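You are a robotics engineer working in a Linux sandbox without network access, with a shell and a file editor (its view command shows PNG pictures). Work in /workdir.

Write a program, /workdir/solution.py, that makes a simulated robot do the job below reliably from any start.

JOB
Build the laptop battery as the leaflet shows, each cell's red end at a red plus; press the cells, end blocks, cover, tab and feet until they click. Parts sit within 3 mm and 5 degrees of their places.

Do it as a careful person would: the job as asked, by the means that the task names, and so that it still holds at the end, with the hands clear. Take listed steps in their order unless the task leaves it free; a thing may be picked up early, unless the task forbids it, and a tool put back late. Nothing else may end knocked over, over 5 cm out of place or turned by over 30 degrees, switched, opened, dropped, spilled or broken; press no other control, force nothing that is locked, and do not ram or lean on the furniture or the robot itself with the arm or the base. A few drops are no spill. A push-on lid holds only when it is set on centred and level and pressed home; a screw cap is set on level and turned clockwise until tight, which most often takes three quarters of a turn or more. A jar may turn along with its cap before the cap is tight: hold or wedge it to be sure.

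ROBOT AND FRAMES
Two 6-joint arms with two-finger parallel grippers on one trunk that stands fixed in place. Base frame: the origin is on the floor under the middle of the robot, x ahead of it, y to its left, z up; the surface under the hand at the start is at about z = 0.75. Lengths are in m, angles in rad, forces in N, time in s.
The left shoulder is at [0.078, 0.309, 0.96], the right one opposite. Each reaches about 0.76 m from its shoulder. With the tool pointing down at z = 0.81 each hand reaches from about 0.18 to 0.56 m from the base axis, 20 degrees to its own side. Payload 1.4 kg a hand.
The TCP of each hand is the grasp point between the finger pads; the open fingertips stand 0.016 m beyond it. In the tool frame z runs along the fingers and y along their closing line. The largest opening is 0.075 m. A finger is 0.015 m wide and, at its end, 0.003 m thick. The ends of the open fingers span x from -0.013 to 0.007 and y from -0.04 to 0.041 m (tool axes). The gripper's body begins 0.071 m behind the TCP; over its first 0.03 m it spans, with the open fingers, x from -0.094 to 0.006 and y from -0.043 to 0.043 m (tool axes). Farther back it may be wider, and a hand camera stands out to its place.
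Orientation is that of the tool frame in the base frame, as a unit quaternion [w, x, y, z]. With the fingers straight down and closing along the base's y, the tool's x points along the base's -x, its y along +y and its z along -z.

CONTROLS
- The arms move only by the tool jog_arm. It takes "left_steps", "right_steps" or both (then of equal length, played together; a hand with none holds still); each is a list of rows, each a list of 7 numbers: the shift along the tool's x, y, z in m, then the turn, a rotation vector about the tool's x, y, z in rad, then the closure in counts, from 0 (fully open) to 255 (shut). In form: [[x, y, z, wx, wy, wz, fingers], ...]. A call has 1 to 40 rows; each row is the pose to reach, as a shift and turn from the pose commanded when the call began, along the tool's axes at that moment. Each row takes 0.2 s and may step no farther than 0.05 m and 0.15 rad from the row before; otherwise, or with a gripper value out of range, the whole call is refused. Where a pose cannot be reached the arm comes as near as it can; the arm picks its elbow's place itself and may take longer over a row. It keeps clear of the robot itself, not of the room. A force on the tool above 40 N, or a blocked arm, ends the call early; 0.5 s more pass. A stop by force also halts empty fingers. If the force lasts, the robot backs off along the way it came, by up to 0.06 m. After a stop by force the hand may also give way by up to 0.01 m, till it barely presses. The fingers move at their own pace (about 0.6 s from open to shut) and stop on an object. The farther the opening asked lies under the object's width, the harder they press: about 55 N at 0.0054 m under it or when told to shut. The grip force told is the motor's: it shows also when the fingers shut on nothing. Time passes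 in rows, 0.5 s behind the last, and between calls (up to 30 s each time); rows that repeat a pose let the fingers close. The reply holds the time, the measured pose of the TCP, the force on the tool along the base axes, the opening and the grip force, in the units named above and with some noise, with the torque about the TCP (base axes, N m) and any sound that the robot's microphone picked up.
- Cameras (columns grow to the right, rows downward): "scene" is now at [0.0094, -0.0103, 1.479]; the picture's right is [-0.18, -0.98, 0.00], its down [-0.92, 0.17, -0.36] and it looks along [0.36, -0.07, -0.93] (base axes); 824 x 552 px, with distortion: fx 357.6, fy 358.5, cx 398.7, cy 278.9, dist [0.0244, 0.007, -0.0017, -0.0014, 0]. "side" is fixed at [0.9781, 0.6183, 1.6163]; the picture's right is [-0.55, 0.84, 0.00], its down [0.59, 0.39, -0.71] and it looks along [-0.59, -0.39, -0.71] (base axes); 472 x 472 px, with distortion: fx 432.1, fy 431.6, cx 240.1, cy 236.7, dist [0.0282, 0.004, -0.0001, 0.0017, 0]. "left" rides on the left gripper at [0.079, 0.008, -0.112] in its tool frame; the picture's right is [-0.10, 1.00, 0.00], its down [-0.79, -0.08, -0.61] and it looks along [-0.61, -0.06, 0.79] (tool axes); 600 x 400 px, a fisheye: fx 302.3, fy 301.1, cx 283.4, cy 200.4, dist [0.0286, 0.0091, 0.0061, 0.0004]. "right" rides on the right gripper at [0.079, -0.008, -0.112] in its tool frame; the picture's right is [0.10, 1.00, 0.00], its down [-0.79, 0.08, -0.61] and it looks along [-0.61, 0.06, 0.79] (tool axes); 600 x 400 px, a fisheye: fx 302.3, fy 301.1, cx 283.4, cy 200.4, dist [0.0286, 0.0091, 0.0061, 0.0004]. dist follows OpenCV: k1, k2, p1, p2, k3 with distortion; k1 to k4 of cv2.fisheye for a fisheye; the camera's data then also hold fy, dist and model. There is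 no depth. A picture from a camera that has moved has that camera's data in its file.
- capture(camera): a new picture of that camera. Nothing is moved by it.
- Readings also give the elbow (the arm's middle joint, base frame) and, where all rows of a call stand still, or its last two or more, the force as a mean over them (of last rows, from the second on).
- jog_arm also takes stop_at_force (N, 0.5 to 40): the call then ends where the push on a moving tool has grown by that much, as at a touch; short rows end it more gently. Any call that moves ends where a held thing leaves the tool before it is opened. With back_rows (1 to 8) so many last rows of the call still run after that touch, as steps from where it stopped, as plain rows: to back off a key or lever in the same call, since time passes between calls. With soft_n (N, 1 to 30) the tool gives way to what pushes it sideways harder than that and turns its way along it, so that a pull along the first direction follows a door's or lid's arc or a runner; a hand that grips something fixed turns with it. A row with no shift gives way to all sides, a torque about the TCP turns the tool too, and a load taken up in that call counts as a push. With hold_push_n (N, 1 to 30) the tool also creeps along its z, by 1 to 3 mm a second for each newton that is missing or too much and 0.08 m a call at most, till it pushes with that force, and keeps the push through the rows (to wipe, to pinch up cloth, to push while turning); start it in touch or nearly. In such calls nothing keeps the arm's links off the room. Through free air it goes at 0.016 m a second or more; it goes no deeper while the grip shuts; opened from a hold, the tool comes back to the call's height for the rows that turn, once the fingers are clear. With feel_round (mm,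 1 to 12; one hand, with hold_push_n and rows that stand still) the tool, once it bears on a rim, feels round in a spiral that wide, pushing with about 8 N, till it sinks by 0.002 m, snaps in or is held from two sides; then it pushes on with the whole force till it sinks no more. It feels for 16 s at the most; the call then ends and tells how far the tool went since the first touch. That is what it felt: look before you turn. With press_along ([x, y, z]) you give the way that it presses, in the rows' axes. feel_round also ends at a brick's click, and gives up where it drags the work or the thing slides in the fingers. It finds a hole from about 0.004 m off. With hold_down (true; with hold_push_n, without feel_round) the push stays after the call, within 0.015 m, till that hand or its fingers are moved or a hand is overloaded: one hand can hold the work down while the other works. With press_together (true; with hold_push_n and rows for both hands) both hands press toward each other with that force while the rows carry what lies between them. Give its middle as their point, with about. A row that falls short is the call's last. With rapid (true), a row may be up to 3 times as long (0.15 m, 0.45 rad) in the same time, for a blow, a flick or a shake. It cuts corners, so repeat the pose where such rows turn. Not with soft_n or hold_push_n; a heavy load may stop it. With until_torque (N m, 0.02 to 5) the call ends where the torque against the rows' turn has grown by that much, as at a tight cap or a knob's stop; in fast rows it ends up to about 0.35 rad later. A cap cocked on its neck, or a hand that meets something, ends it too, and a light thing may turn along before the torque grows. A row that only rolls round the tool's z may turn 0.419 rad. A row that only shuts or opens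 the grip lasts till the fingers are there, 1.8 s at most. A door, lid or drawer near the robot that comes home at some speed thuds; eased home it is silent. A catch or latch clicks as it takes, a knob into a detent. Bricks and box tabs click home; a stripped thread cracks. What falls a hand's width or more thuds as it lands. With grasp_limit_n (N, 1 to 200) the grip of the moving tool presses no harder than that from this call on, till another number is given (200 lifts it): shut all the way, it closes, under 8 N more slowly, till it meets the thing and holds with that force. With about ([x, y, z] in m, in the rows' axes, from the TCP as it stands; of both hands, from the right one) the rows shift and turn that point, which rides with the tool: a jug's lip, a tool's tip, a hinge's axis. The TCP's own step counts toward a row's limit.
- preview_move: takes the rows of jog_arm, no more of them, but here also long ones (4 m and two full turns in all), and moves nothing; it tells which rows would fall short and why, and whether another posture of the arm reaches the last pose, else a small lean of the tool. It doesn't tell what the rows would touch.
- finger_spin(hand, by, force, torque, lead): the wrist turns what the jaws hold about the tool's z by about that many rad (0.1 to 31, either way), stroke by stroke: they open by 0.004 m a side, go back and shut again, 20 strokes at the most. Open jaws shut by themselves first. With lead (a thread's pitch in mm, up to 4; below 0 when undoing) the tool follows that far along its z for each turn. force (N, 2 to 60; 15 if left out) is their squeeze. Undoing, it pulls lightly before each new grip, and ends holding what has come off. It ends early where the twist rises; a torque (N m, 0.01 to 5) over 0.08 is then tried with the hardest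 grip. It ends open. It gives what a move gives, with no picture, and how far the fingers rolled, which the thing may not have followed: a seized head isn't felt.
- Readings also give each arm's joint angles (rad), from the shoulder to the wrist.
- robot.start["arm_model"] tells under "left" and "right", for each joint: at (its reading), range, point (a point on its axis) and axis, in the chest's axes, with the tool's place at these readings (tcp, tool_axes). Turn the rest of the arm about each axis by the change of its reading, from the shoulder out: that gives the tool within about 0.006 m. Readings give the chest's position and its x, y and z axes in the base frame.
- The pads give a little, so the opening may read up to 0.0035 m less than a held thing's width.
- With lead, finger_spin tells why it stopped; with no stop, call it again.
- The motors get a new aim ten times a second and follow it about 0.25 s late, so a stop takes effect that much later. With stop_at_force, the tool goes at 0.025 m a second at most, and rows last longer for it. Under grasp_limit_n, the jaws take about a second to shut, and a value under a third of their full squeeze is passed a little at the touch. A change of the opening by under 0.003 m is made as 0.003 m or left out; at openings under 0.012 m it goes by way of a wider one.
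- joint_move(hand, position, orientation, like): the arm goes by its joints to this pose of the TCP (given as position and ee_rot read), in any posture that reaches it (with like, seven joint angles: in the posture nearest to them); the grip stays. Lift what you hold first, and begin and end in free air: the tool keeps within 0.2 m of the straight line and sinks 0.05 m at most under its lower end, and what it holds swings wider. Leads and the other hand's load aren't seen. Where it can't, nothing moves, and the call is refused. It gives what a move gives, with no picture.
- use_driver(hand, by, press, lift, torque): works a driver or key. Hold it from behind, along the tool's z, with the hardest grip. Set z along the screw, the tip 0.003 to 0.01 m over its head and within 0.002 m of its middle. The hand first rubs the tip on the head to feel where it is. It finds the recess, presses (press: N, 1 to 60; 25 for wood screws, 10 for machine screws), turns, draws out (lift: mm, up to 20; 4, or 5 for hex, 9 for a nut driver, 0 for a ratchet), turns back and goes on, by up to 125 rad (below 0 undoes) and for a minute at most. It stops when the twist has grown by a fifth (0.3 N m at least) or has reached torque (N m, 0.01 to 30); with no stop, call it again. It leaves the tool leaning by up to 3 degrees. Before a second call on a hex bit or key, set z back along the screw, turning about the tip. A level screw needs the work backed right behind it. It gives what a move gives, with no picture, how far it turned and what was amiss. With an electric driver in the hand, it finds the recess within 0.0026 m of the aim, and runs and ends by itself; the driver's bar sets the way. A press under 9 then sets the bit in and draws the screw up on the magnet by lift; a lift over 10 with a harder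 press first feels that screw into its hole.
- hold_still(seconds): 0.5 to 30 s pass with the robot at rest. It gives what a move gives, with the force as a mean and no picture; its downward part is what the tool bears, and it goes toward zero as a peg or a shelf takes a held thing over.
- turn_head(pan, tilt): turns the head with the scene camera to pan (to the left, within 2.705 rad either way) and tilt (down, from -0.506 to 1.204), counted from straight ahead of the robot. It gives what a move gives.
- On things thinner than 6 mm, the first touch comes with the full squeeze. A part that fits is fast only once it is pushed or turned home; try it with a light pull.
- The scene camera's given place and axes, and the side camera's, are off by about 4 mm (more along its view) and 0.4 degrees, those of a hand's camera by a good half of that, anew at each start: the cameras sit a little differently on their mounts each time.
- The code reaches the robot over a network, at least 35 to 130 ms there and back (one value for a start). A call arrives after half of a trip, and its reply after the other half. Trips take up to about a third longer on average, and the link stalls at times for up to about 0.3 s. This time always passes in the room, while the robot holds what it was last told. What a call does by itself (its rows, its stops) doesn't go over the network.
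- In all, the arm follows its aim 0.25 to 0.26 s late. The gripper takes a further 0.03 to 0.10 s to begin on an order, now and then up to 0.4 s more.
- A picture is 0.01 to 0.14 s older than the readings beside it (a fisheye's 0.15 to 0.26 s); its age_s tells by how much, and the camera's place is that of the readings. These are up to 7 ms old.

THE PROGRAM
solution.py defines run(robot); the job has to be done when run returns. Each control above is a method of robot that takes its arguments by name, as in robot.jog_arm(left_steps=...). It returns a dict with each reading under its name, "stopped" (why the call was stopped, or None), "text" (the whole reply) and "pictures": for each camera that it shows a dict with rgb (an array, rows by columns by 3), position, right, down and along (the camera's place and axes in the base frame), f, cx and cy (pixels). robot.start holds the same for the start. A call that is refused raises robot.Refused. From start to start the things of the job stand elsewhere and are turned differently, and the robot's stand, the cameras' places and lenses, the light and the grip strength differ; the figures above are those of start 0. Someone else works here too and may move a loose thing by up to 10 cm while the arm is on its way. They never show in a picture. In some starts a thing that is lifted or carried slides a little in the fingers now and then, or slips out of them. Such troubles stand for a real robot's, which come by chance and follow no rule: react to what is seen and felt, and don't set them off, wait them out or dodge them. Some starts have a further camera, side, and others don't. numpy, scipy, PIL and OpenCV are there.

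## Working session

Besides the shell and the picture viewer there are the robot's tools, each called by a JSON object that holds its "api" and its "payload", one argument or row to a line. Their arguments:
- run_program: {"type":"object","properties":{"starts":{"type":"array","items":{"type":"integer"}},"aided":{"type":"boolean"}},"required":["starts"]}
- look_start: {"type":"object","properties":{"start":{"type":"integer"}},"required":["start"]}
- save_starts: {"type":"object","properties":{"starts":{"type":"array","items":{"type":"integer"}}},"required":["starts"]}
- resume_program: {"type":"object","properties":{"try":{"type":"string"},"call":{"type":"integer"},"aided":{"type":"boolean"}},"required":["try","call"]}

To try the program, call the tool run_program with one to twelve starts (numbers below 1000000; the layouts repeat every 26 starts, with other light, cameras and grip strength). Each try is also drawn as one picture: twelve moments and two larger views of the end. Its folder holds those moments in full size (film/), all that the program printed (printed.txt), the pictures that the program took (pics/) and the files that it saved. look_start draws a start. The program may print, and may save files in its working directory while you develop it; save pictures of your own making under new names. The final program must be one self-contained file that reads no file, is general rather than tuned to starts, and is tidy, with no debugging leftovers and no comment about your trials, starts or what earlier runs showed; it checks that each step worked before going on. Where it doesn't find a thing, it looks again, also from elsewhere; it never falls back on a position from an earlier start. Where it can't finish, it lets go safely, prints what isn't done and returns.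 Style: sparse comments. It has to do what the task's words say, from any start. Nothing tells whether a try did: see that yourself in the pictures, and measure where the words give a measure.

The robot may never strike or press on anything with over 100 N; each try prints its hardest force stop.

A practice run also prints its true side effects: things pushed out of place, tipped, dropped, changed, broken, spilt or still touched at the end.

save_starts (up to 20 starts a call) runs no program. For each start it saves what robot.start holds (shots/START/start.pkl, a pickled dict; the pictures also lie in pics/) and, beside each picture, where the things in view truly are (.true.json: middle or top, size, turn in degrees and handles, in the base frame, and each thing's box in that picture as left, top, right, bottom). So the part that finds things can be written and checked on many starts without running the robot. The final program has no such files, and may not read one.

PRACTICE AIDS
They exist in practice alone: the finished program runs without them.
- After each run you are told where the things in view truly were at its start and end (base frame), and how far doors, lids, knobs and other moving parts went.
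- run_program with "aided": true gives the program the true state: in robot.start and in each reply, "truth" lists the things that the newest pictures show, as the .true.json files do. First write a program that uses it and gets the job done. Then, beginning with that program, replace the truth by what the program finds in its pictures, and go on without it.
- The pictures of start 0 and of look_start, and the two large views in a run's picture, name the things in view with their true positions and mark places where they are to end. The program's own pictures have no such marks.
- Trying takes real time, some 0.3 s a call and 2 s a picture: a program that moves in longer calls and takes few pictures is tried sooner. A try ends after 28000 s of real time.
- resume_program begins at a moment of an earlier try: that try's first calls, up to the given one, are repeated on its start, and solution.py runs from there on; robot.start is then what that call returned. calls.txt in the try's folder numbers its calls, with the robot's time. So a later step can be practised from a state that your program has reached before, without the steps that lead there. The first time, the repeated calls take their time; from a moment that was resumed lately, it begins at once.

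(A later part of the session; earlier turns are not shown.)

```bash
cd /workdir && cat src/40_world.py src/50_vision.py
```

```text
# ---------------------------------------------------------------- the bench and the kit

MAT, BROWN, WOOD, PINK = (85, 125, 160), (90, 65, 35), (150, 130, 85), (160, 125, 130)
DARK, SLATE, GREY, METAL, CREAM = (42, 42, 42), (58, 58, 63), (130, 130, 135), (150, 145, 130), (200, 195, 180)
RED, MAROON, ORANGE, YELLOW = (180, 45, 40), (135, 35, 32), (215, 105, 30), (205, 165, 25)
GREEN, BLUE, GOLD = (60, 150, 70), (45, 85, 165), (190, 150, 60)
TABLE, FLOOR = -10.0, 3.0
MAT_X, MAT_Y, TABLE_RIGHT, TABLE_FRONT = (-320.0, 320.0), (-145.0, 65.0), 417.6, -184.7
BAYS = [(x, y) for y in (17.3, -17.3) for x in (-69.0, 0.0, 69.0)]
COVER_HEIGHT, COVER_RAISE = 13.15, 10.5
CLIPS = [(-82.3, 0.0, 8.8, 13.75), (82.3, 0.0, 8.8, 13.75), (0.0, 13.1, 13.8, 7.7)]
SIDES = list(itertools.product((1, -1), repeat=2))


def decal(x, y, z, colour):
    return box(x, y, (z, z + 0.1), colour)


def bench_solids():
    on_mat = pose((0, np.mean(MAT_Y), 0))
    solids = [box((-900, TABLE_RIGHT), (TABLE_FRONT, 600), (-40, TABLE), WOOD)]
    solids += [rounded_box(320, 105, z, 1.5, colour).moved(on_mat) for z, colour in (((TABLE, -0.5), BROWN), ((-0.5, 0), MAT))]
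    for s, t in SIDES:
        solids += [box((s * 135.7, s * 141), (t * 13.9, t * 36.2), (0, 5.9), CREAM),
                   box((s * 118.7, s * 135.7), (t * 31, t * 36.2), (0, 5.9), CREAM)]
    for x, y, s in itertools.product((-182.3, -278.45), (-97.8, -39.9, 18), (-8.1, 8.1)):
        solids.append(box(both(22, x), both(1.85, y + s), (0, 2.45), PINK))
    return solids


def clutter_solids():
    """Room to keep out of: the laptops behind the mat and the leaflet on its stand."""
    leaflet = [(-362, -18, TABLE), (-425, 175, TABLE), (-800, -165, TABLE), (-860, 30, TABLE),
               (-400, 110, 260), (-425, 175, 260), (-840, -40, 260), (-860, 30, 260)]
    return [box((-410, -48), (93, 600), (TABLE, 22)), box((-15, 335), (98, 600), (TABLE, 18)),
            box((10, 140), (190, 600), (0, 90)), Solid(leaflet, None)]


def shell_solids():
    solids = [box(both(134.2), both(29.5), (0, FLOOR), SLATE)]
    for s in (1, -1):
        solids += [box(both(134.2), (s * 26.8, s * 29.5), (FLOOR, 10.5), SLATE),
                   box((s * 130.7, s * 134.2), both(26.8), (FLOOR, 10.5), SLATE),
                   box((s * 125.9, s * 130.8), both(26.5), (FLOOR, 14), SLATE),
                   box(both(103.5), (s * 5.1, s * 7.75), (FLOOR, 10.9), SLATE),
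                   box(both(1.45, s * 103.5), both(7.9), (FLOOR, 10.9), SLATE),
                   box((-124.1, -106.5), (s * 15.5, s * 18.2), (FLOOR, 9.5), SLATE),
                   box((106.5, 124.1), (s * 18.5, s * 21.2), (FLOOR, 9.5), SLATE)]
        solids += [box(both(1.45, x), (s * 7.9, s * 23.4), (FLOOR, 13), METAL) for x in (-103.5, -34.5, 34.5, 103.5)]
    solids += [box(both(1.55, x), both(5.1), (FLOOR, 10.9), SLATE) for x in (-92.15, 32.1, 50.85, 85.15)]
    for x, y in BAYS:
        solids += [decal(both(5.1, x + 24), both(1.3, y), FLOOR, RED), decal(both(1.3, x + 24), both(5.1, y), FLOOR, RED),
                   decal(both(5.1, x - 24), both(1.3, y), FLOOR, CREAM)]
    return solids


def cover_solids():
    top = COVER_HEIGHT / 2
    solids = [box(x, both(29.5), both(top), SLATE) for x in ((-134.3, -120.3), (-111.2, 107.95), (123.6, 134.3))]
    solids.append(decal(both(55.4), (-25.2, -2.75), top, CREAM))
    for s in (1, -1):
        solids += [box((-120.3, -111.2), (s * 10.65, s * 29.5), both(top), SLATE),
                   box((107.95, 123.6), (s * 14.8, s * 29.5), both(top), SLATE)]
    for (s, t), (x, y, a, b) in itertools.product(SIDES, CLIPS):
        solids += [box((x + s * a, x + s * (a + 1.6)), (y + t * (b - 3.75), y + t * (b + 1.6)), (top, top + 1.9), (75, 75, 82)),
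                   box((x + s * (a - 3.75), x + s * a), (y + t * b, y + t * (b + 1.6)), (top, top + 1.9), (75, 75, 82))]
    return solids


def cuboid(size, colour=None):
    return box(*(both(side / 2) for side in size), colour)


class Kind:
    """What one sort of part looks like, in a frame at its middle that is the work frame's once it is seated."""

    def __init__(self, name, size, colour, marks=(), solids=None):
        self.name, self.size, self.colour = name, np.array(size, float), colour
        self.hull = rod(both(size[0] / 2), size[1] / 2, colour) if name == "cell" else cuboid(size, colour)
        self.solids = (solids or [self.hull]) + list(marks)


CELL = Kind("cell", (65, 18, 18), GREEN, solids=[rod((-32.5, 22.5), 9, GREEN), rod((22.5, 32.5), 9, RED)])
GAUGE = Kind("gauge", (20, 30, 15), CREAM)
BLOCK = Kind("block", (20, 36, 15), BLUE)
BOARD = Kind("board", (120, 9, 18), MAROON)
CUTOUT = Kind("cutout", (30, 9, 18), YELLOW)
COVER = Kind("cover", (268.6, 59, COVER_HEIGHT), SLATE, solids=cover_solids())
FOOT = Kind("foot", (16, 26, 11), GREY)
TAB = Kind("tab", (26, 14, 10), ORANGE)

FINGER_TIP = 15.8
FINGER_RINGS = [[(5.8, 0.1, 15.5), (5.8, 2.75, 15.5), (-6.2, 0.1, 16.1), (-6.2, 2.75, 16.1)],
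                [(5.8, 0.1, -10.7), (5.8, 7.35, -10.7), (-26.8, 0.45, -10.7), (-26.8, 7.35, -10.7)],
                [(5.8, 4.0, -53.0), (5.8, 24.8, -53.0), (-59.1, 1.3, -53.0), (-59.1, 24.8, -53.0)]]
FINGERS = {s: [Solid(np.array(a + b) * (1, s, 1), DARK) for a, b in zip(FINGER_RINGS, FINGER_RINGS[1:])] for s in (1, -1)}


def finger_solids(width):
    return [solid.moved(pose((0, s * width / 2, 0))) for s in (1, -1) for solid in FINGERS[s]]


def hand_solids(width):
    """Fingers, gripper body, motor, and camera."""
    return finger_solids(width) + [box((-94, 7), both(max(45, width / 2 + 26)), (-100, -53)),
                                   box((-76, -12), both(32), (-200, -100)), box((58, 104), both(27), (-142, -98))]


class Body:
    """Something rigid on the bench: its pose T and the covariance of that pose."""

    def __init__(self, model, T, cov):
        self.model, self.T, self.cov = model, T, cov

    @property
    def solids(self):
        return moved(self.model, self.T)


# ---------------------------------------------------------------- vision

TONE_AXES = np.array([[1 / 3, 1 / 3, 1 / 3], [1.3, 0, -1.3], [-0.75, 1.5, -0.75]], np.float32)


def tone(rgb):
    """Log brightness, warmth and greenness: their differences do not depend on the light."""
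    return np.log(rgb + 10) @ TONE_AXES.T


def told_pose(picture):
    axes = np.column_stack([picture["right"], picture["down"], picture["along"]])
    return pose(np.array(picture["position"]) * 1000, Rotation.from_matrix(axes).as_matrix())


class View:
    """A picture, its lens and the camera's pose T."""

    def __init__(self, picture, T):
        self.rgb, self.T = np.asarray(picture["rgb"], np.float32), T
        self.focal = np.array([picture["f"], picture.get("fy", picture["f"])])
        self.centre = np.array([picture["cx"], picture["cy"]])
        self.lens = np.array(picture.get("dist", np.zeros(5)))
        self.fisheye = picture.get("model") == "fisheye"
        self.hidden = np.zeros(self.rgb.shape[:2], np.uint8)

    @property
    def eye(self):
        return self.T[:3, 3]

    def project(self, points):
        x, y, z = np.moveaxis((points - self.eye) @ self.T[:3, :3], -1, 0)
        k = self.lens
        if self.fisheye:
            r = np.maximum(np.hypot(x, y), 1e-9)
            angle = np.arctan2(r, z)
            scale = angle * np.polyval([*k[::-1], 1], angle ** 2) / r
            return np.stack([x * scale, y * scale], -1) * self.focal + self.centre
        x, y = np.clip([x, y] / np.maximum(z, 1e-6), -3, 3)
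        r2 = x * x + y * y
        scale = np.polyval([k[4], k[1], k[0], 1], r2) + 2 * (k[2] * y + k[3] * x)
        return np.stack([x * scale + k[3] * r2, y * scale + k[2] * r2], -1) * self.focal + self.centre

    def hide(self, solids, margin):
        """Marks the pixels that the solids cover."""
        self.hidden[:] = 0
        for solid in solids:
            ends = solid.corners[solid.edges[:, :2]]
            pixels = self.project(np.linspace(ends[:, 0], ends[:, 1], 5).reshape(-1, 3))
            cv2.fillConvexPoly(self.hidden, cv2.convexHull(np.clip(pixels, -3000, 3000).round().astype(np.int32)), 1)
        self.hidden = cv2.dilate(self.hidden, np.ones((2 * margin + 1,) * 2, np.uint8))

    def sample(self, pixels):
        """Colours at a 2-d array of pixels, and which of them are in clear view."""
        pixels = pixels.astype(np.float32)
        rgb = cv2.remap(self.rgb, pixels, None, cv2.INTER_LINEAR, borderMode=cv2.BORDER_REPLICATE)
        return rgb, cv2.remap(self.hidden, pixels, None, cv2.INTER_NEAREST, borderValue=1) == 0


class Outline:
    """Points on the visible edges of some solids, and the picture's profile across each."""

    def __init__(self, view, solids, others, pivot, cov, spacing):
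        ends = np.concatenate([solid.edges_from(view.eye) for solid in solids])
        along = ends[:, 1] - ends[:, 0]
        nearest = np.clip(np.sum((view.eye - ends[:, 0]) * along, 1) / norm(along) ** 2, 0, 1)
        distance = norm(ends[:, 0] + nearest[:, None] * along - view.eye)
        count = np.round(norm(along) * view.focal[0] / distance / spacing + 0.2).astype(int)
        edge = np.repeat(np.arange(len(ends)), count)
        share = (np.arange(len(edge)) - (np.cumsum(count) - count)[edge] + 0.5) / count[edge]
        points, along = ends[edge, 0] + share[:, None] * along[edge], unit(along[edge])
        pixels = view.project(points)
        tangent = unit(view.project(points + 0.1 * along) - pixels)
        cells = np.c_[pixels // (0.8 * spacing), np.abs(tangent[:, 0]) > 0.7]
        keep = np.unique(cells, axis=0, return_index=True)[1]
        keep = keep[np.all((pixels[keep] > 3) & (pixels[keep] < np.array(view.hidden.shape[::-1]) - 4), 1)]
        keep = keep[view.hidden[pixels[keep, 1].astype(int), pixels[keep, 0].astype(int)] == 0]

        sight = points[keep] - view.eye
        across = unit(np.cross(sight, along[keep]))
        aside = across * norm(sight)[:, None] * 1.2 / view.focal[0]
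        depth, colour, _ = cast(solids + others, view.eye, unit(np.vstack([sight, sight - aside, sight + aside])))
        depth, colour = depth.reshape(3, -1), tone(colour).reshape(3, -1, 3)
        step = colour[2] - colour[1]
        good = (depth[0] > norm(sight) - 0.7) & (depth.min(0) > norm(sight) - 12) & ~(norm(step) < 0.25)
        keep, across, self.step = keep[good], across[good], step[good]
        self.points, self.pixels, tangent = points[keep], pixels[keep], tangent[keep]
        self.count = len(keep)
        if not self.count:
            return
        normal = tangent[:, ::-1] * (-1, 1)
        gain = np.sum((view.project(self.points + 0.1 * across) - self.pixels) * normal, 1) / 0.1
        self.normal = normal * np.sign(gain)[:, None]
        self.jacobian = np.abs(gain)[:, None] * np.c_[across, np.cross(self.points - pivot, across)]
        sigma = np.sqrt(np.sum(self.jacobian @ cov * self.jacobian, 1))
        self.range = int(np.clip(3 * np.median(sigma), 3, 70)) + 4
        self.read_profiles(view, tangent)

    def read_profiles(self, view, tangent):
        self.offsets = np.arange(-self.range, self.range + 1)
        lines = self.pixels[:, None] + self.offsets[:, None] * self.normal[:, None]
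        samples = [view.sample(lines + shift * tangent[:, None]) for shift in (-1, 0, 1)]
        rgb = np.mean([s[0] for s in samples], 0)
        clear = ndimage.minimum_filter1d(samples[1][1], 5, axis=1)
        change = ndimage.correlate1d(tone(rgb), [-0.5, -0.5, 0, 0.5, 0.5], axis=1)
        size = norm(change) + 1e-6
        known = np.isfinite(self.step[:, :1])
        agree = np.where(known, np.maximum(np.sum(change * unit(self.step)[:, None], 2), 0) / size, 0.8)
        scale = np.where(known, 0.06 + 0.3 * norm(self.step)[:, None], 0.4)
        self.response = np.tanh(size * agree / scale) * agree ** 2 * clear
        self.slope = norm(ndimage.correlate1d(rgb, [-0.25, -0.75, 0, 0.75, 0.25], axis=1))

    def search(self, mean, cov):
        """The step, within the prior, that lays the most edge points on fitting edges."""
        rng, root = np.random.default_rng(0), np.linalg.cholesky(cov)
        rows = rng.permutation(self.count)[:350]
        centre, shape = np.zeros(6), np.eye(6) * 1.2
        for _ in range(7):
            trials = centre + rng.standard_normal((700, 6)) @ shape.T
            shifts = (mean + trials @ root.T) @ self.jacobian[rows].T
            width = max(np.median(shifts.std(0)) / 3, 0.7)
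            wide = ndimage.maximum_filter1d(self.response[rows], 2 * int(width / 1.5) + 1, axis=1)
            wide = np.pad(ndimage.gaussian_filter1d(wide, width, axis=1), ((0, 0), (1, 1)))
            columns = np.clip(np.round(shifts).astype(int) + self.range + 1, 0, 2 * self.range + 2)
            score = wide[np.arange(len(rows)), columns].mean(1) - 0.002 * np.sum(trials ** 2, 1)
            best = trials[np.argsort(-score)[:35]]
            centre, shape = best[:12].mean(0), np.linalg.cholesky(1.2 * np.cov(best.T) + 1e-6 * np.eye(6))
        return mean + root @ centre

    def nearest_edges(self, expected, slack):
        """For each profile the place and strength of the best edge near the expected place."""
        before, here, after = self.slope[:, :-2], self.slope[:, 1:-1], self.slope[:, 2:]
        places = self.offsets[1:-1] + np.clip(0.5 * (after - before) / (2 * here - before - after + 1e-6), -0.5, 0.5)
        strength = self.response[:, 1:-1] * ((here > before) & (here >= after))
        pick = np.arange(self.count), np.argmax(strength / (1 + ((places - expected[:, None]) / slack) ** 2), 1)
        return places[pick], strength[pick]

    def refine(self, mean, cov, slack):
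        """Robust least squares: the step, its covariance and the share of the edges found."""
        step, prior = np.zeros(6), np.linalg.inv(cov)
        for width in np.geomspace(slack, 0.9, 5):
            places, strength = self.nearest_edges(self.jacobian @ step, 1.5 * width)
            self.weight = strength / (1 + ((places - self.jacobian @ step) / width) ** 2) ** 2
            weighted = self.jacobian.T * self.weight / (0.5 + self.weight.sum() / 100)
            information = prior + weighted @ self.jacobian
            step = np.linalg.solve(information, prior @ mean + weighted @ places)
        found = strength * np.exp(-0.5 * (places - self.jacobian @ step) ** 2)
        return step, np.linalg.inv(information), found.mean()


class Fit:
    """A pose, its covariance, and how well and at how many points the picture bears it out."""

    def __init__(self, T, cov, score=0.0, count=0):
        self.T, self.cov, self.score, self.count = T, cov, score, count


def align(view, model, prior, cov, others=(), spacing=3.0, search=True):
    """Moves the model from its prior pose until its edges lie on those of the picture."""
    fit = Fit(prior, cov)
    for slack in ((None, 4.0, 1.5) if search else (3.0, 1.5)):
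        outline = Outline(view, moved(model, fit.T), list(others), fit.T[:3, 3], cov * (slack is None), spacing)
        if outline.count < 8:
            return Fit(prior, cov)
        if slack is None:
            fit = Fit(nudged(fit.T, outline.search(np.zeros(6), cov)), cov)
        else:
            step, after, score = outline.refine(offset(prior, fit.T), cov, slack)
            fit = Fit(nudged(fit.T, step), after, score, outline.count)
    return fit
```

```bash
cd /workdir && cat src/60_arm.py && cat dev/x_base.py
```

```text
# ---------------------------------------------------------------- the arms

STIFFNESS = np.array([80.0, 80, 80, 10, 10, 10])
DRAG, DRAG_PER_LOAD = np.array([7, 8, 7, 10, 11.5, 12.5]) / 1000, np.array([0, 1.8, 1.3, 6, 6, 0]) / 1000
OPEN = 75.0


class Trouble(Exception):
    """A step did not go as planned."""


def weight_torques(chain, q):
    T, points, axes = chain.frames(q)
    middles = np.array([points[0], points[1:3].mean(0), points[2:4].mean(0), points[3:5].mean(0),
                        *apply(T, [(-44, 0, -140), (-25, 0, -88)])])
    weights = np.array([0, 1.3, 1.0, 0.45, 0.35, 0.58]) * 9.81e-3
    moments = np.array([weights[j:] @ (middles[j:] - points[j]) for j in range(6)])
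    return moments[:, 0] * axes[:, 1] - moments[:, 1] * axes[:, 0]


def lever(start, end):
    """Turns a step of a rigid thing at one point into its step at another."""
    L = np.eye(6)
    L[:3, 3:] = np.cross(end - start, np.eye(3))
    return L


class Calibration:
    """A Kalman filter for how the true tool pose follows from the joint readings.

    Its rows of six: the arm's stand, joint zeros, sag, backlash, the tool's seat, and two passing errors.
    """
    PRIOR = np.array([[9, 9, 4, 0.008, 0.008, 0.008], [0.015, 0.015, 0.015, 0.03, 0.03, 0.035],
                      [0, 0.0004, 0.001, 0.003, 0.003, 0], [0.001, 0, 0, 0.0015, 0.0015, 0.0015],
                      [0.6, 0.4, 0.6, 0.004, 0.004, 0.004]])
    PASSING = np.array([[0.002, 0.001, 0.001, 0.002, 0.002, 0.004], [0.4, 0.4, 0.4, 0.001, 0.001, 0.001]])

    def __init__(self, chain, bench_pose):
        self.chain, self.stand = chain, inv(bench_pose) @ pose(chain.root)
        self.x = np.zeros((7, 6))
        self.x[2:4] = np.array([[0, 0.8, 0.5, 9, 3, 0], [2, 0, 0, 1, 1, 3]]) / 1000
        self.P = np.diag(np.vstack([self.PRIOR, self.PASSING]).ravel() ** 2)

    @property
    def base(self):
        return nudged(self.stand, self.x[0]) @ pose(-self.chain.root)

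    @property
    def seat(self):
        return nudged(np.eye(4), self.x[4] + self.x[6])

    def factors(self, q, heading):
        load = weight_torques(self.chain, q)
        return np.array([np.ones(6), load, np.tanh(load / 0.03 - 2 * heading), np.zeros(6), np.ones(6)])

    def bend(self, q, heading):
        return np.sum(self.x[1:6] * self.factors(q, heading), 0)

    def tool(self, q, heading):
        return self.base @ self.chain.forward(q + self.bend(q, heading)) @ self.seat

    def rough_joints(self, T):
        return self.chain.inverse(inv(self.base) @ T @ inv(self.seat)) - self.x[1]

    def joints(self, T, heading):
        q = self.rough_joints(T)
        return q + self.x[1] - self.bend(q, heading) if np.all(np.isfinite(q)) else q

    def sensitivity(self, q, heading):
        T = self.tool(q, heading)
        by_joint = np.kron(np.eye(2), self.stand[:3, :3]) @ self.chain.jacobian(q + self.x[1])
        blocks = [lever(self.stand[:3, 3], T[:3, 3])] + [by_joint * f for f in self.factors(q, heading)]
        blocks[4] = np.kron(np.eye(2), T[:3, :3])
        return np.hstack(blocks + [blocks[4]])

    def fade(self, keep):
        """Lets the passing errors decay to this share."""
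        scale = np.r_[np.ones(30), np.full(12, keep)]
        self.x[5:] *= keep
        self.P = self.P * np.outer(scale, scale)
        self.P += np.diag(np.r_[self.PRIOR.ravel() * 0.02, self.PASSING.ravel()] ** 2) * (1 - keep ** 2)


class Arm:
    """Moves one hand in the work frame, leading each joint by what its friction holds back."""

    def __init__(self, robot, side):
        self.robot, self.side, self.chain = robot, side, Chain(side)
        self.calibration, self.heard = None, []
        self.heading, self.trim = np.zeros(6), np.zeros((3, 6))
        self.take(robot.start)
        self.command, self.in_step, self.seen_at = self.q, False, self.q
        self.opening = OPEN
        self.mount = inv(self.read_pose) @ told_pose(robot.start["pictures"][side])

    def take(self, reply):
        w, x, y, z = reply[self.side + "_ee_rot"]
        self.read_pose = pose(np.array(reply[self.side + "_position"]) * 1000, Rotation.from_quat([x, y, z, w]).as_matrix())
        q = self.chain.joints(reply[self.side + "_joint angles"])
        J = self.chain.jacobian(q)[:3]
        miss = self.read_pose[:3, 3] - self.chain.forward(q)[:3, 3]
        self.q = q + J.T @ np.linalg.solve(J @ J.T + 1e4 * np.eye(3), miss)
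        self.width = reply[self.side + "_grip_width"] * 1000
        self.force = np.array(reply[self.side + "_ft_force"])
        self.reply = reply
        self.heard += [line for line in reply.get("text", "").splitlines() if line.startswith("heard")]

    @property
    def tool(self):
        return self.calibration.tool(self.q, self.heading)

    def joints_for(self, T, heading=None):
        q = self.calibration.joints(T, self.heading if heading is None else heading)
        if not np.all((q > JOINT_LOW) & (q < JOINT_HIGH)):
            raise Trouble(f"the {self.side} hand cannot reach")
        return q

    def lead(self, q, heading):
        drag = DRAG + DRAG_PER_LOAD * np.abs(weight_torques(self.chain, q))
        return heading * drag + self.trim[heading.astype(int), range(6)]

    def swing(self, q):
        """A joint move, which also makes the commanded pose known."""
        T = self.chain.forward(q)
        self.take(self.robot.joint_move(hand=self.side, position=(T[:3, 3] / 1000).tolist(),
                                        orientation=np.roll(Rotation.from_matrix(T[:3, :3]).as_quat(), 1).tolist()))
        self.command, self.in_step = q, not self.reply["stopped"]

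    def send(self, commands, **options):
        """Plays joint commands, a row each, with more rows where a step is too long."""
        rows = [self.command]
        for q in np.clip(commands, JOINT_LOW, JOINT_HIGH):
            step = offset(self.chain.forward(q), self.chain.forward(rows[-1]))
            rows += list(np.linspace(rows[-1], q, 2 + int(max(norm(step[:3]) / 45, norm(step[3:]) / 0.14)))[1:])
        for first in range(1, len(rows), 40):
            back = inv(self.chain.forward(self.command))
            steps = [offset(back @ self.chain.forward(q), np.eye(4)) / (1000, 1000, 1000, 1, 1, 1) for q in rows[first:first + 40]]
            counts = float(np.clip(255 * (1 - self.opening / OPEN), 0, 255))
            self.take(self.robot.jog_arm(**{self.side + "_steps": [[*s.tolist(), counts] for s in steps]}, **options))
            self.command = rows[first:first + 40][-1]
            if self.reply["stopped"] or "out of reach" in self.reply["text"]:
                self.command, self.in_step = self.q, False
                raise Trouble(f"the {self.side} arm stopped short: {self.reply['stopped'] or 'out of reach'}")

    def follow(self, legs, rest=2, learn=True):
        """Goes through (joint readings, mm per row) legs and learns from where the last one ends."""
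        commands, start, run = [], self.q, np.zeros(6)
        for end, pace in legs:
            step = offset(self.chain.forward(end), self.chain.forward(start))
            count = 1 + int(max(norm(step[:3]), 300 * norm(step[3:]), 300 * np.abs(end - start).max()) / pace)
            heading = np.where(np.abs(end - start) > 0.0015, np.sign(end - start), self.heading)
            run, self.heading = run * (heading == self.heading) + np.abs(end - start), heading
            commands += list(np.linspace(start + self.lead(start, heading), end + self.lead(end, heading), count + 1)[1:])
            start = end
        self.send(commands + commands[-1:] * rest)
        if learn and rest and pace < 10:
            self.trim[self.heading.astype(int), range(6)] += 0.5 * np.clip(start - self.q, -0.01, 0.01) * (run > 0.012)

    def go(self, T, pace=40.0, rest=2):
        """A joint-space move that eases in over its last stretch."""
        end = self.joints_for(T)
        way = max(norm(T[:3, 3] - self.tool[:3, 3]), 300 * np.abs(end - self.q).max(), 1)
        legs = [(end + (self.q - end) * left / way, min(pace, fast)) for left, fast in ((32, 40), (12, 20)) if way > left + 3]
        self.follow(legs + [(end, min(pace, 4.5))], rest)

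    def settle(self, T, heading, run_up=0.022):
        """Comes to the pose slowly with every joint sliding, so that none sticks short of it."""
        end = self.joints_for(T, heading)
        self.follow([(end - heading * run_up, 15), (end - heading * run_up, 15), (end, 1.5)])

    def grip(self, opening, **options):
        self.opening = opening
        self.send([self.command] * 2, **options)

    def picture(self):
        view = View(self.robot.capture(camera=self.side)["pictures"][self.side], self.mount)
        view.hide(hand_solids(self.width)[:5], 3)
        self.calibration.fade(0.9 * np.exp(-norm(self.q - self.seen_at) / 0.3))
        self.seen_at, view.T = self.q, self.tool @ self.mount
        return view

    def fit_mount(self, view):
        """Finds where the camera sits from the outline of the fingers."""
        bare = copy.copy(view)
        bare.T, bare.hidden = self.mount, np.zeros_like(view.hidden)
        backdrop = box(both(2000), both(2000), (300, 310), MAT)
        fit = align(bare, finger_solids(self.width), np.eye(4), spread(1.5, 0.2), [backdrop], 2.5)
        return inv(fit.T) @ self.mount, fit.score

    def register(self, view, body, others, least=0.3, spacing=3.0):
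        """Fits a body to the picture and shares the correction between the body and the calibration."""
        filter_ = self.calibration
        H = lever(self.tool[:3, 3], body.T[:3, 3]) @ filter_.sensitivity(self.q, self.heading)
        S = H @ filter_.P @ H.T + body.cov + spread(0.12, 0.04)
        fit = align(view, body.model, body.T, S, others, spacing)
        if fit.score > least:
            gain = np.linalg.inv(S)
            pull, learnt = gain @ offset(fit.T, body.T), gain @ (S - fit.cov) @ gain
            filter_.x -= (filter_.P @ H.T @ pull).reshape(-1, 6)
            filter_.P -= filter_.P @ H.T @ learnt @ H @ filter_.P
            body.T, body.cov = nudged(body.T, body.cov @ pull), body.cov - body.cov @ learnt @ body.cov
            view.T = self.tool @ self.mount
        return fit


np.set_printoptions(suppress=True,precision=2,linewidth=200)
NAMES={'green round cell':CELL,'blue contact block':BLOCK,'white charge gauge':GAUGE,'red protection board':BOARD,'yellow thermal cutout':CUTOUT,'black battery cover':COVER,'orange release tab':TAB,'grey battery foot':FOOT}
DOWN=turned(EZ,np.pi/2)@turned(EY,np.pi)
def fmt(T): return np.r_[T[:3,3],Rotation.from_matrix(T[:3,:3]).as_euler('xyz',degrees=True)]
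def sd(s): return s/[1,1,1,DEG,DEG,DEG]
class X:
    def __init__(s,robot):
        s.robot=robot; s.L=Arm(robot,'left'); s.R=Arm(robot,'right'); T=robot.start['truth']
        sh=[t for t in T if 'mat board' in t['name']][0]
        s.M=pose(np.r_[np.array(sh['centre'][:2])*1000,760],EZ*sh['yaw']*DEG)@pose((0,40,0)); s.yaw=sh['yaw']
        s.bench=Body(bench_solids(),np.eye(4),np.zeros((6,6))); s.shell=Body(shell_solids(),np.eye(4),spread(np.array([.5,.5,0]),np.array([0,0,.2])))
        s.parts=[]
        for t in T:
            if t['name'] in NAMES:
                b=Body(NAMES[t['name']].solids,inv(s.M)@pose(np.array(t['centre'])*1000,EZ*t['yaw']*DEG),spread(np.array([2,2,.5]),np.array([.5,.5,2]))); b.kind=NAMES[t['name']]; b.held=None
                if b.kind is COVER: b.T[2,3]=COVER_HEIGHT/2
                s.parts.append(b)
        for A in (s.L,s.R):
            A.calibration=Calibration(A.chain,s.M); A.park=A.chain.inverse(pose((200,-430*A.chain.sign,960))@turned(EY,np.pi)); A.swing(A.park)
    def truth(s,A,kind,near):
        out=[]
        for t in A.reply['truth']:
            if NAMES.get(t['name']) is kind:
                c=apply(inv(s.M),np.array(t['centre'])*1000); out.append((norm(c-near),c.round(1).tolist(),t['yaw']-s.yaw,t['tilt'],t['foot_top_z']))
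        return min(out)[1:] if out else None
    def others(s,b):
        return [x for o in [s.bench,s.shell]+s.parts if o is not b for x in o.solids]+clutter_solids()
    def look(s,A,part=None,tag=''):
        v=A.picture(); out=[]
        for p in s.parts:
            if p.held is not None: p.T=A.tool@p.held
        T0=A.tool
        s.shell.cov=s.shell.cov+spread(np.array([.3,.3,0]),np.array([0,0,.1]))
        for b in (s.bench,s.shell):
            f=A.register(v,b,s.others(b),spacing=4); out.append((round(f.score,2),f.count))
        if part is not None and part.held is None:
            part.cov=part.cov+spread(np.array([1,1,.1]),np.array([.2,.2,1.5]))
            f=A.register(v,part,s.others(part),spacing=2); out.append((round(f.score,2),f.count))
        elif part is not None:
            Rm=np.kron(np.eye(2),A.tool[:3,:3])
            f=align(v,part.model,A.tool@part.held,Rm@spread(np.array([.8,.4,.4]),np.array([.5,1.5,.5]))@Rm.T,s.others(part),2)
            part.T=f.T; part.held=inv(A.tool)@f.T; out.append((round(f.score,2),f.count))
        print(_LOG.n,'look',tag,' '.join(f'{a}/{b}' for a,b in out),'corr',sd(offset(A.tool,T0)),'part',part and fmt(inv(s.shell.T)@part.T),flush=True)
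        return v
    def calibrate(s,A):
        g=A.chain.sign
        for k,(x,y,z,yaw,lean) in enumerate(((190*g,-70,75,10*g,-10),(170*g,-40,55,60*g,0),(110*g,-30,55,-20*g,10))):
            A.go(pose((x,y,z),EZ*yaw*DEG)@DOWN@turned(EY,-lean*DEG))
            if k==0:
                A.mount,sc=A.fit_mount(A.picture()); print('mount',sc)
            s.look(A,tag='cal')
        print(A.calibration.x*1000,A.trim*1000)
    def heading(s,A,T):
        q=A.joints_for(T); d=np.sign(q-A.joints_for(raised(T,10))); d[1]=1; return d
    def pick(s,A,p,G,w):
        A.opening=min(w+16,75)
        A.go(raised(A.tool,max(0,60-A.tool[2,3])),rest=0)
        A.go(raised(p.T@G,35)); s.look(A,p,'over')
        A.go(raised(p.T@G,10),4); s.look(A,p,'near')
        A.go(p.T@G,2); print('grasp err',sd(offset(A.tool,p.T@G)))
        A.grip(0,grasp_limit_n=25); A.send([A.command]*2); s.look(A,p,'closed')
        p.held=inv(A.tool)@p.T; print('width',A.width,'held',sd(offset(p.held,inv(G))))
        A.go(raised(A.tool,45),20)
    def hover(s,A,p,S,tol=.4,n=4):
        A.go(raised(s.shell.T@S,20)@inv(p.held)); s.look(A,p,'above')
        for k in range(n):
            T=s.shell.T@S@inv(p.held); A.settle(T,s.heading(A,T)); s.look(A,p,'settle')
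            e=sd(offset(p.T,s.shell.T@S)); print('   err',e)
            if np.abs(e[:2]).max()<tol: break
    def push(s,A,forces):
        q0=A.q.copy(); J=A.chain.jacobian(q0); tip=lever(np.zeros(3),A.chain.forward(q0)[:3,2]*FINGER_TIP)@J; A.heard.clear(); T0=A.tool
        for F in forces:
            tau=-tip[2]/1000*F; c=q0+tau/STIFFNESS+A.lead(q0,np.array([0,1.,0,0,0,0]))
            A.send(list(np.linspace(A.command,c,4)[1:])); print('   push',F,A.force,sd(offset(A.tool,T0)),'tipz',round(apply(A.tool,(0,0,FINGER_TIP))[2],1),A.heard)
            if A.heard: break
        A.send(list(np.linspace(A.command,A.q,3)[1:]))
    def press(s,A,p,top,forces=(4,8,12,16,20,25,30)):
        R=A.tool[:3,:3]; T=pose(top,R)@pose((0,0,-FINGER_TIP))
        A.go(raised(T,20),10,rest=0); A.grip(0); s.look(A,p,'released'); print('   truth',s.truth(A,p.kind,p.T[:3,3]))
        A.go(raised(T,2),3); s.push(A,forces); A.opening=40; A.go(raised(T,25),10); p.cov=p.cov+spread(1.5,3); s.look(A,p,'pressed'); A.grip(40); print('   truth',s.truth(A,p.kind,p.T[:3,3]))
    def put(s,A,p,S,rim,w,drop=1):
        s.hover(A,p,raised(S,rim+drop))
        A.heard.clear(); A.grip(w+8); p.held=None; print('   released',A.heard); p.T=raised(S,1.5); p.cov=spread(2,5)
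    def ok(s,A,T):
        q=A.calibration.rough_joints(T); return np.all((q>JOINT_LOW+[0,.1,.3,.12,.1,.1])&(q<JOINT_HIGH-.1))
    def grasp(s,A,p,S,tipz,yaws,flips=(0,180),leans=(0,-10,10,20,30,35),dx=0):
        for lean in leans:
            for yaw in yaws:
                for f in flips:
                    G=pose((dx,0,tipz))@turned(EZ,yaw*DEG)@DOWN@turned(EY,-lean*DEG)@pose((0,0,-FINGER_TIP)); S2=S@turned(EZ,f*DEG)
                    if all(s.ok(A,raised(T@G,h)) for T in (p.T,S2) for h in (0,45)): print('grasp',p.kind.name,lean,yaw,f); return G,S2
```

```bash
cd /workdir && cat tmp/exp4.py && cat tmp/col1.py && cat dev/logwrap.py dev/rd.py dev/truth.py dev/geo.py tmp/tab.py
```

```text
def bear(A,legs,point):
    """legs: (tool pose, force, rows); point in tool frame"""
    cmds=[]; c0=A.command; last=A.q
    for T,F,n in legs:
        q=A.joints_for(T); cal=A.calibration
        h=np.where(np.abs(q-last)>.002,np.sign(q-last),0.); h[1]=1
        J=lever(T[:3,3],apply(T,point))[:3]@np.kron(np.eye(2),cal.base[:3,:3])@A.chain.jacobian(q+cal.x[1])
        c=q+A.lead(q,h)+(1/STIFFNESS+cal.x[2])*(np.array(F)@J)/1000
        if not cmds: c0=A.q+A.lead(q,h)
        cmds+=list(np.linspace(c0,c,n+1)[1:]+np.r_[np.ones(n-1),0][:,None]*(q-last)/n*[0,0,0,.6,.6,.6]); c0=c; last=q; A.heading=np.where(h!=0,h,A.heading)
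    A.send(cmds)
def run(robot):
    import os; print(os.getcwd())
    sel=int(abs(robot.start['pictures']['left']['cx'])*10)
    x=X(robot); R=x.R; L=x.L
    by=lambda k:[p for p in x.parts if p.kind is k]
    def where(A,p,S): return sd(offset(A.tool@p.held,S))
    def sync(A):
        A.command=A.q.copy(); A.send([A.joints_for(raised(A.tool,25))]*2); A.swing(A.q.copy())
    def insert(A,p,S,stages,off,F=3):
        size=p.kind.size; u=-np.sign(off); H=inv(p.held); pt=apply(p.held,(0,0,-size[2]/2))
        slope=np.array([(0.9/size[i]+1.3*DEG)*u[i] for i in (0,1)])
        def at(o,h,k=1): return pose(S[:3,3]+(o[0],o[1],h-size[2]/2),np.array([-slope[1],slope[0],0])*k)@pose((0,0,size[2]/2),S[:3,:3])@H
        o=np.array(off,float)
        A.go(at(o,stages[0][1]+14),10,rest=0); out=''
        for ax,rim in stages:
            bear(A,[(at(o,rim-1),(0,0,-.5),4 if not out else 2),(at(o,rim-1),(0,0,-1),1)],pt); out+=f' touch {where(A,p,S)[:3]}'
            o=o*(1-np.array(ax)); f=u*ax*F/np.sqrt(sum(ax))
            bear(A,[(at(o,rim-1),(*f,-1.2),4),(at(o,rim-1),(*f,-1.2),1)],pt); out+=f' drag {where(A,p,S)}'; slope*=1-np.array(ax)
        bear(A,[(at(o,0,0),(0,0,-1.5*(p.kind is not CELL)),3),(at(o,0,0),(0,0,0),1)],pt); out+=f' down {where(A,p,S)[:3]}'
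        print(_LOG.n,p.kind.name,off,F,out,A.heard,flush=True)
    def press(A,T,pt,Fs=(8,14,19,23,27,31,34)):
        A.heard.clear(); T0=A.tool
        for F in Fs:
            try: bear(A,[(T0,(0,0,-F),3)],pt) if F==8 else A.send(list(np.linspace(A.command,c0+(c1-c0)*F/8,4)[1:]))
            except Trouble as e: print(e); break
            finally: print('   push',F,A.force,sd(offset(A.tool,T0)),A.heard)
            if F==8: q=A.joints_for(T0); c0=q+A.lead(q,np.eye(6)[1]); c1=A.command
            if A.heard: break
        if A.in_step: A.send(list(np.linspace(A.command,A.joints_for(T0),3)[1:]))
        return bool(A.heard)
    def release(A,p,S,w=6):
        A.send([A.q]); A.grip(A.width+(4 if A.width<12 else 12)); p.T=A.tool@p.held; p.held=None
        if not A.in_step: sync(A)
        else: A.go(raised(A.tool,25),15)
        p.T=S; p.cov=spread(1.5,2); x.look(A,p,'end'); print('TRUTH',x.truth(A,p.kind,p.T[:3,3]))
    def job(A,p,S,tipz,yaws,w,stages,offs,snap=True,flips=(0,180),ref=None,leans=(10,20,30,35)):
        G,S=x.grasp(A,p,S,tipz,yaws,flips,leans); x.pick(A,p,G,w); A.grip(0,grasp_limit_n=40)
        A.go(raised(S,22)@inv(p.held)); x.look(A,p,'above')
        for off,F in offs:
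            A.heard.clear(); insert(A,p,(x.shell.T if ref is None else ref)@S,stages,off,F)
        if snap: press(A,A.tool,p.held[:3,3])
        release(A,p,S); return S
    def tips(A,p,top,w=0):
        Rm=A.tool[:3,:3]; pt=np.array([5.8 if Rm[2,0]<0 else -6.2,0,FINGER_TIP]); T=pose(top,Rm)@pose(-pt)
        A.opening=w; A.go(raised(T,14),10); bear(A,[(T,(0,0,-1),4)],pt); print('tips',sd(offset(A.tool,T))); ok=press(A,T,pt)
        if not A.in_step: sync(A)
        else: A.go(raised(A.tool,25),15)
        A.grip(30); x.look(A,p,'pressed'); A.grip(30); print('TRUTH',x.truth(A,p.kind,p.T[:3,3])); return ok
    def park(A): A.go(raised(A.tool,50)); A.follow([(A.park,40)])
    import os,time
    k=0
    for k in range(9):
        try: os.mkdir(f'/tmp/exp4_{k}'); break
        except FileExistsError: pass
        except Exception as e: print(e); k=sel%3; break
    print('variant',k,time.time())
    two=[((1,0),6.5),((0,1),3)]
    if k==0:
        x.calibrate(R); p=by(GAUGE)[0]
        job(R,p,pose((-115.45,0,14)),1,(90,-90),30,two,[((3,3),5),((3,-3),5),((3,3),4),((3,-3),4),((3,3),5),((3,-3),5),((3,3),5)],False,leans=(30,35)); tips(R,p,(-115.45,0,21.5),6)
        p=by(FOOT)[1]; c=by(COVER)[0]
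        job(R,p,c.T@pose((82.3,0,COVER_HEIGHT/2+7.5)),0,(90,-90),26,[((1,1),0)],[((2,2),3),((-2,2),3),((2,-2),3),((-2,-2),3),((2,2),3)],False,ref=np.eye(4)); tips(R,p,apply(p.T,(0,0,5.5)),6)
    if k==1:
        x.calibrate(L)
        for p,b in zip([p for p in by(CELL) if p.T[0,0]>0],[BAYS[i] for i in (0,2,3,5)]):
            job(L,p,pose((*b,17.5)),-3,(-90,),18,[((1,0),4.5)],[((2,0),3),((2,0),3)],False,(0,)); tips(L,p,(*b,22),6)
        c=by(COVER)[0]
        job(L,c,pose((0,0,12+COVER_HEIGHT/2)),0,(-90,),59,[((1,0),2)],[((0,0),0),((2,0),4),((-2,0),4)],False,(0,)); tips(L,c,(0,0,25),6)
        park(L); robot.capture(camera='scene'); L.grip(40); print(x.truth(L,COVER,c.T[:3,3]))
    if k==2:
        x.calibrate(R); c=by(COVER)[0]
        for p,(u,v,_,_) in zip(by(FOOT)+by(TAB),CLIPS):
            G,S=x.grasp(R,p,c.T@pose((u,v,COVER_HEIGHT/2+p.kind.size[2]/2+2)),0,(90,-90) if p.kind is FOOT else (0,180),leans=(10,20,30))
            x.pick(R,p,G,26); R.grip(0,grasp_limit_n=200); S=inv(c.T)@S; R.go(raised(c.T@S,20)@inv(p.held)); x.look(R,c,'cover'); x.look(R,p,'held')
            for d in (4,3,2.3,1.6,1,0,0):
                D=c.T@pose((d*(u<0),d*(u>=0),0))@S; R.go(raised(D,14)@inv(p.held),10); bear(R,[(D@inv(p.held),(0,0,-.5),4)],p.held[:3,3]); x.look(R,c,'cover'); x.look(R,p,'held'); print('at',d,where(R,p,c.T@S))
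                if press(R,R.tool,p.held[:3,3],(8,14,19,23)): break
                if not R.in_step: sync(R)
            release(R,p,raised(c.T@S,-2))
import sys,glob,pickle,time; sys.path+=['dev','tmp']
for f in sorted(glob.glob('src/[1-5]*.py')): exec(open(f).read())
from truth import *
np.set_printoptions(suppress=True,precision=2,linewidth=200)
def find_mat(picture):
    view = View(picture, told_pose(picture))
    best = None
    for yaw in np.arange(-135, -44, 2) * DEG:
        frame = pose((500, 0, 760), EZ * yaw)
        grid = np.stack([*np.meshgrid(np.arange(-750, 750, 5), np.arange(-450, 450, 5)), np.zeros((180, 300))], -1)
        rgb, seen = view.sample(view.project(apply(frame, grid)))
        blue = (np.clip((rgb[..., 2] - rgb[..., 0]) / (rgb.mean(2) + 40), 0, 0.25) * seen).astype(np.float32)
        score = 2 * cv2.boxFilter(blue, -1, (129, 43), normalize=False) - cv2.boxFilter(blue, -1, (141, 55), normalize=False)
        if best is None or score.max() > best[0]:
            best = score.max(), frame @ pose(grid.reshape(-1, 3)[score.argmax()] - EY * np.mean(MAT_Y))
    view.T = inv(best[1]) @ view.T
    B=bench_solids()
    fit = align(view, B[1:]+shell_solids(), np.eye(4), spread(np.array([6, 6, 6]), np.array([0.4, 0.4, 1.5])), B[:1])
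    T = best[1] @ fit.T
    view.T=inv(fit.T)@view.T
    return pose((*T[:2, 3], 760), EZ * np.arctan2(T[1, 0], T[0, 0])), view, fit
out=[]
for s in range(32):
    st=pickle.load(open(f'shots/{s}/start.pkl','rb')); T=load(s); M0=workframe(T)
    t=time.time(); M,v,fit=find_mat(st['pictures']['scene'])
    print(s,M[:2,3].round(),np.degrees(np.arctan2(M[1,0],M[0,0])).round(1),round(fit.score,2),None if M0 is None else (offset(M,M0)*[1,1,1,57,57,57])[[0,1,5]],round(time.time()-t,1),end=' ')
    if M0 is None:
        c=[c for n,c,y,t in inwork(T,M) if n=='cell' and abs((y+90)%180-90)<2.5]
        d=[min((p[:2]-(x,y) for x in (-182.3,-278.45) for y in (-97.8,-39.9,18)),key=norm) for p in c]
        M0=M@pose((*np.median(d,0),0)) if d else M
        print('\n    ',' '.join(f"{n}({c[0]:.0f},{c[1]:.0f},{c[2]:.0f},y{y:.0f}{',T%d'%t if t>3 and n!='cell' else ''})" for n,c,y,t in inwork(T,M0) if n!='shell' and not(n=='cell' and t==2 and abs((y+90)%180-90)<2)),end='')
    lf=[t for t in T if 'leaflet' in t['name']]
    print([(apply(inv(M0),np.array(t['centre'])*1000).round(),round(t['yaw']-np.degrees(np.arctan2(M0[1,0],M0[0,0])))) for t in lf])
    out.append((s,M0,M,v.T))
pickle.dump(out,open('tmp/frames.pkl','wb'))


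# ======== development only ========
import pickle as _pk, time as _tm
class _Log:
    def __init__(s, robot):
        s._r = robot; s.start = robot.start; s.Refused = robot.Refused; s.n = 0; s.old = []
        if globals().get('_REPLAY'):
            import sys; sys.path += ['/workdir/dev']
            from rd import readlog
            s.old = readlog(_REPLAY[0])[:_REPLAY[1] + 1]; s.start = s.old[0][2]
        s.f = open('log.pkl', 'wb'); s._put('start', {}, s.start)
    def _put(s, name, kw, r):
        if isinstance(r, dict):
            r = dict(r); r['pictures'] = {c: dict(p, rgb=cv2.imencode('.png', p['rgb'])[1]) for c, p in (r.get('pictures') or {}).items()}
        _pk.dump((name, kw, r), s.f); s.f.flush()
    def __getattr__(s, name):
        def call(**kw):
            s.n += 1
            if s.n < len(s.old):
                assert s.old[s.n][0] == name, ('replay differs', s.n, name)
                r = s.old[s.n][2]; s._put(name, kw, r)
                if s.n == len(s.old) - 1: print('==== live from here')
                if isinstance(r, str): raise s.Refused(r)
                return r
            try: r = getattr(s._r, name)(**kw)
            except s.Refused as e:
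                s._put(name, kw, 'REFUSED ' + str(e)); raise
            s._put(name, kw, r); return r
        return call
_run = run
def run(robot):
    global _LOG
    _LOG = _Log(robot); t = _tm.time(); c = _tm.process_time()
    try: _run(_LOG)
    finally: print('calls', _LOG.n, 'real s', round(_tm.time() - t), 'cpu s', round(_tm.process_time() - c))
import pickle,cv2,glob
def rundir(n):
    a,_,b=str(n).partition('.')
    return sorted(glob.glob(f'/workdir/runs/{int(a):03d}_start{b or "*"}'))[0]
def readlog(n,pics=True):
    out=[]
    with open(rundir(n)+'/log.pkl','rb') as f:
        while True:
            try: e=pickle.load(f)
            except Exception: break
            if isinstance(e[2],dict) and pics:
                for p in e[2]['pictures'].values(): p['rgb']=cv2.imdecode(p['rgb'],1)
            out.append(e)
    return out
import sys; sys.path+=['/workdir/tmp']
import numpy as np, json
from tab import load
from scipy.spatial.transform import Rotation
NAMES={'green round cell':'cell','blue contact block':'block','white charge gauge':'gauge','red protection board':'board','yellow thermal cutout':'cutout','black battery cover':'cover','orange release tab':'tab','grey battery foot':'foot','grey battery shell':'shell'}
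def workframe(T):
    M=np.eye(4)
    for t in T:
        if t['name'] in('grey battery shell','battery mat board') and 'yaw' in t:
            M[:3,:3]=Rotation.from_euler('z',t['yaw'],degrees=True).as_matrix(); M[:3,3]=np.r_[np.array(t['centre'][:2])*1000,760]
            if 'mat' in t['name']: M[:3,3]+=M[:3,1]*40
            return M
def inwork(T,M):
    out=[]
    for t in T:
        if t['name'] in NAMES and 'centre' in t:
            c=np.linalg.inv(M)@np.r_[np.array(t['centre'])*1000,1]
            out.append((NAMES[t['name']],c[:3],(t.get('yaw',0)-np.degrees(np.arctan2(M[1,0],M[0,0]))+180)%360-180,t.get('tilt',0)))
    return out
if __name__=='__main__':
  for s in range(26):
    T=load(s); M=workframe(T)
    if M is None: print(s,'?'); continue
    print(s,M[:2,3].round(),round(np.degrees(np.arctan2(M[1,0],M[0,0]))),' '.join(f"{n}({c[0]:.0f},{c[1]:.0f},{c[2]:.0f},y{y:.0f}{',T%d'%t if t>3 and n!='cell' else ''})" for n,c,y,t in inwork(T,M) if n!='shell' and not(n=='cell' and t==2 and abs((y+90)%180-90)<2) and not(n=='cover' and abs(c[0])+abs(c[1]+98)+abs(y)<4)))
import sys,pickle; sys.path+=['/workdir/dev']
from rd import *
for f in ('10_math','20_kin','30_solid','50_vision'): exec(open(f'/workdir/src/{f}.py').read())
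np.set_printoptions(suppress=True,precision=2,linewidth=200)
MAT,WOOD,GREY,CREAM,RED=map(np.array,((85,125,160),(150,130,85),(58,58,63),(200,195,180),(170,45,40)))
def calpics():
    out=[]
    M=pose((433.2,61.8,760),EZ*-88.9*DEG)
    for i,e in enumerate(pickle.load(open('/workdir/runs/005_start2/log.pkl','rb'))):
        if i: 
            w,x,y,z=e['quat']; out.append(dict(id=f'5_{i}',side=e['side'],pic=e['pic'],q=Chain(e['side']).joints(e['q']),w=e['w']*1000,tool=inv(M)@pose(np.array(e['p'])*1000,Rotation.from_quat([x,y,z,w]).as_matrix())))
    for i,(n,kw,r) in enumerate(readlog(6)):
        if n!='capture': last=r; continue
        s=kw['camera']
        if s in('left','right'):
            w,x,y,z=last[s+'_ee_rot']; out.append(dict(id=f'6_{i}',side=s,pic=r['pictures'][s],q=Chain(s).joints(last[s+'_joint angles']),w=last[s+'_grip_width']*1000,tool=inv(M)@pose(np.array(last[s+'_position'])*1000,Rotation.from_quat([x,y,z,w]).as_matrix())))
    for e in out: e['T0']=inv(M)@told_pose(e['pic'])
    return out
def crude(w):
    h=w/2
    return [Solid([(x,s*(h+y),z) for x,y,z in [(6,-2,17),(6,5,17),(-8,-2,17),(-8,5,17),(8,-2,-65),(8,32,-65),(-70,-2,-65),(-70,34,-65)]],None) for s in (1,-1)]+[box((-94,8),both(50),(-100,-66))]
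def draw(view,solids,others=(),k=2,col=(0,255,255),im=None):
    if im is None: im=cv2.resize((255*(view.rgb[:,:,::-1]/255)**.75).astype(np.uint8),None,fx=k,fy=k,interpolation=cv2.INTER_CUBIC)
    o=Outline(view,list(solids),list(others),np.zeros(3),np.zeros((6,6)),1.5)
    for p in o.pixels:
        x,y=np.round((p+.5)*k-.5).astype(int); im[y,x]=col
    return im
def ortho(v,x,y,z,k=6,grid=10,gam=0.6):
    X,Y=np.meshgrid(np.arange(x[0],x[1],1/k),np.arange(y[1],y[0],-1/k))
    im=cv2.remap(v.rgb,v.project(np.stack([X,Y,X*0+z],-1)).astype(np.float32),None,cv2.INTER_CUBIC)
    im=(255*np.clip(im[:,:,::-1]/200,0,1)**gam).astype(np.uint8).copy()
    for u in range(int(np.ceil(x[0]/grid))*grid,x[1],grid):
        c=int((u-x[0])*k); cv2.putText(im,str(u),(c-10,10),0,.35,(0,0,255))
        for w in range(int(np.ceil(y[0]/grid))*grid,y[1],grid):
            r=int((y[1]-w)*k); cv2.circle(im,(c,r),1,(0,255,255),-1); cv2.putText(im,str(w),(0,r+4),0,.35,(0,0,255))
    return im
import json,numpy as np,collections
def load(s):
    seen={}
    for c in ['scene','side','left','right']:
        try: t=json.load(open(f'/workdir/shots/{s}/pics/000_{c}.true.json'))
        except Exception as e: continue
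        for th in t['things']:
            seen[(th['name'],tuple(th.get('centre',th.get('top',[]))))]=th
    return [th for k,th in sorted(seen.items())]
if __name__=='__main__':
  odd=set()
  for s in range(32):
    T=load(s)
    sh=[t for t in T if 'shell' in t['name']]
    for t in T:
        if 'size' not in t or set(t)-{'name','centre','size','yaw','tilt','foot_top_z','box'}: 
            if t['name'] not in odd: print('ODD',t); odd.add(t['name'])
    out=[]
    for t in T:
        if 'size' not in t: continue
        n=t['name'].split()[-1][:5]
        if 'mat' in t['name']: continue
        if n=='cell' and t['tilt']==2: continue
        out.append(f"{n}({t['centre'][0]:.2f},{t['centre'][1]:.2f},{t['centre'][2]*1000-750:.0f},y{t['yaw']:.0f},t{t['tilt']})")
    print(s,len(T),' '.join(out))
```

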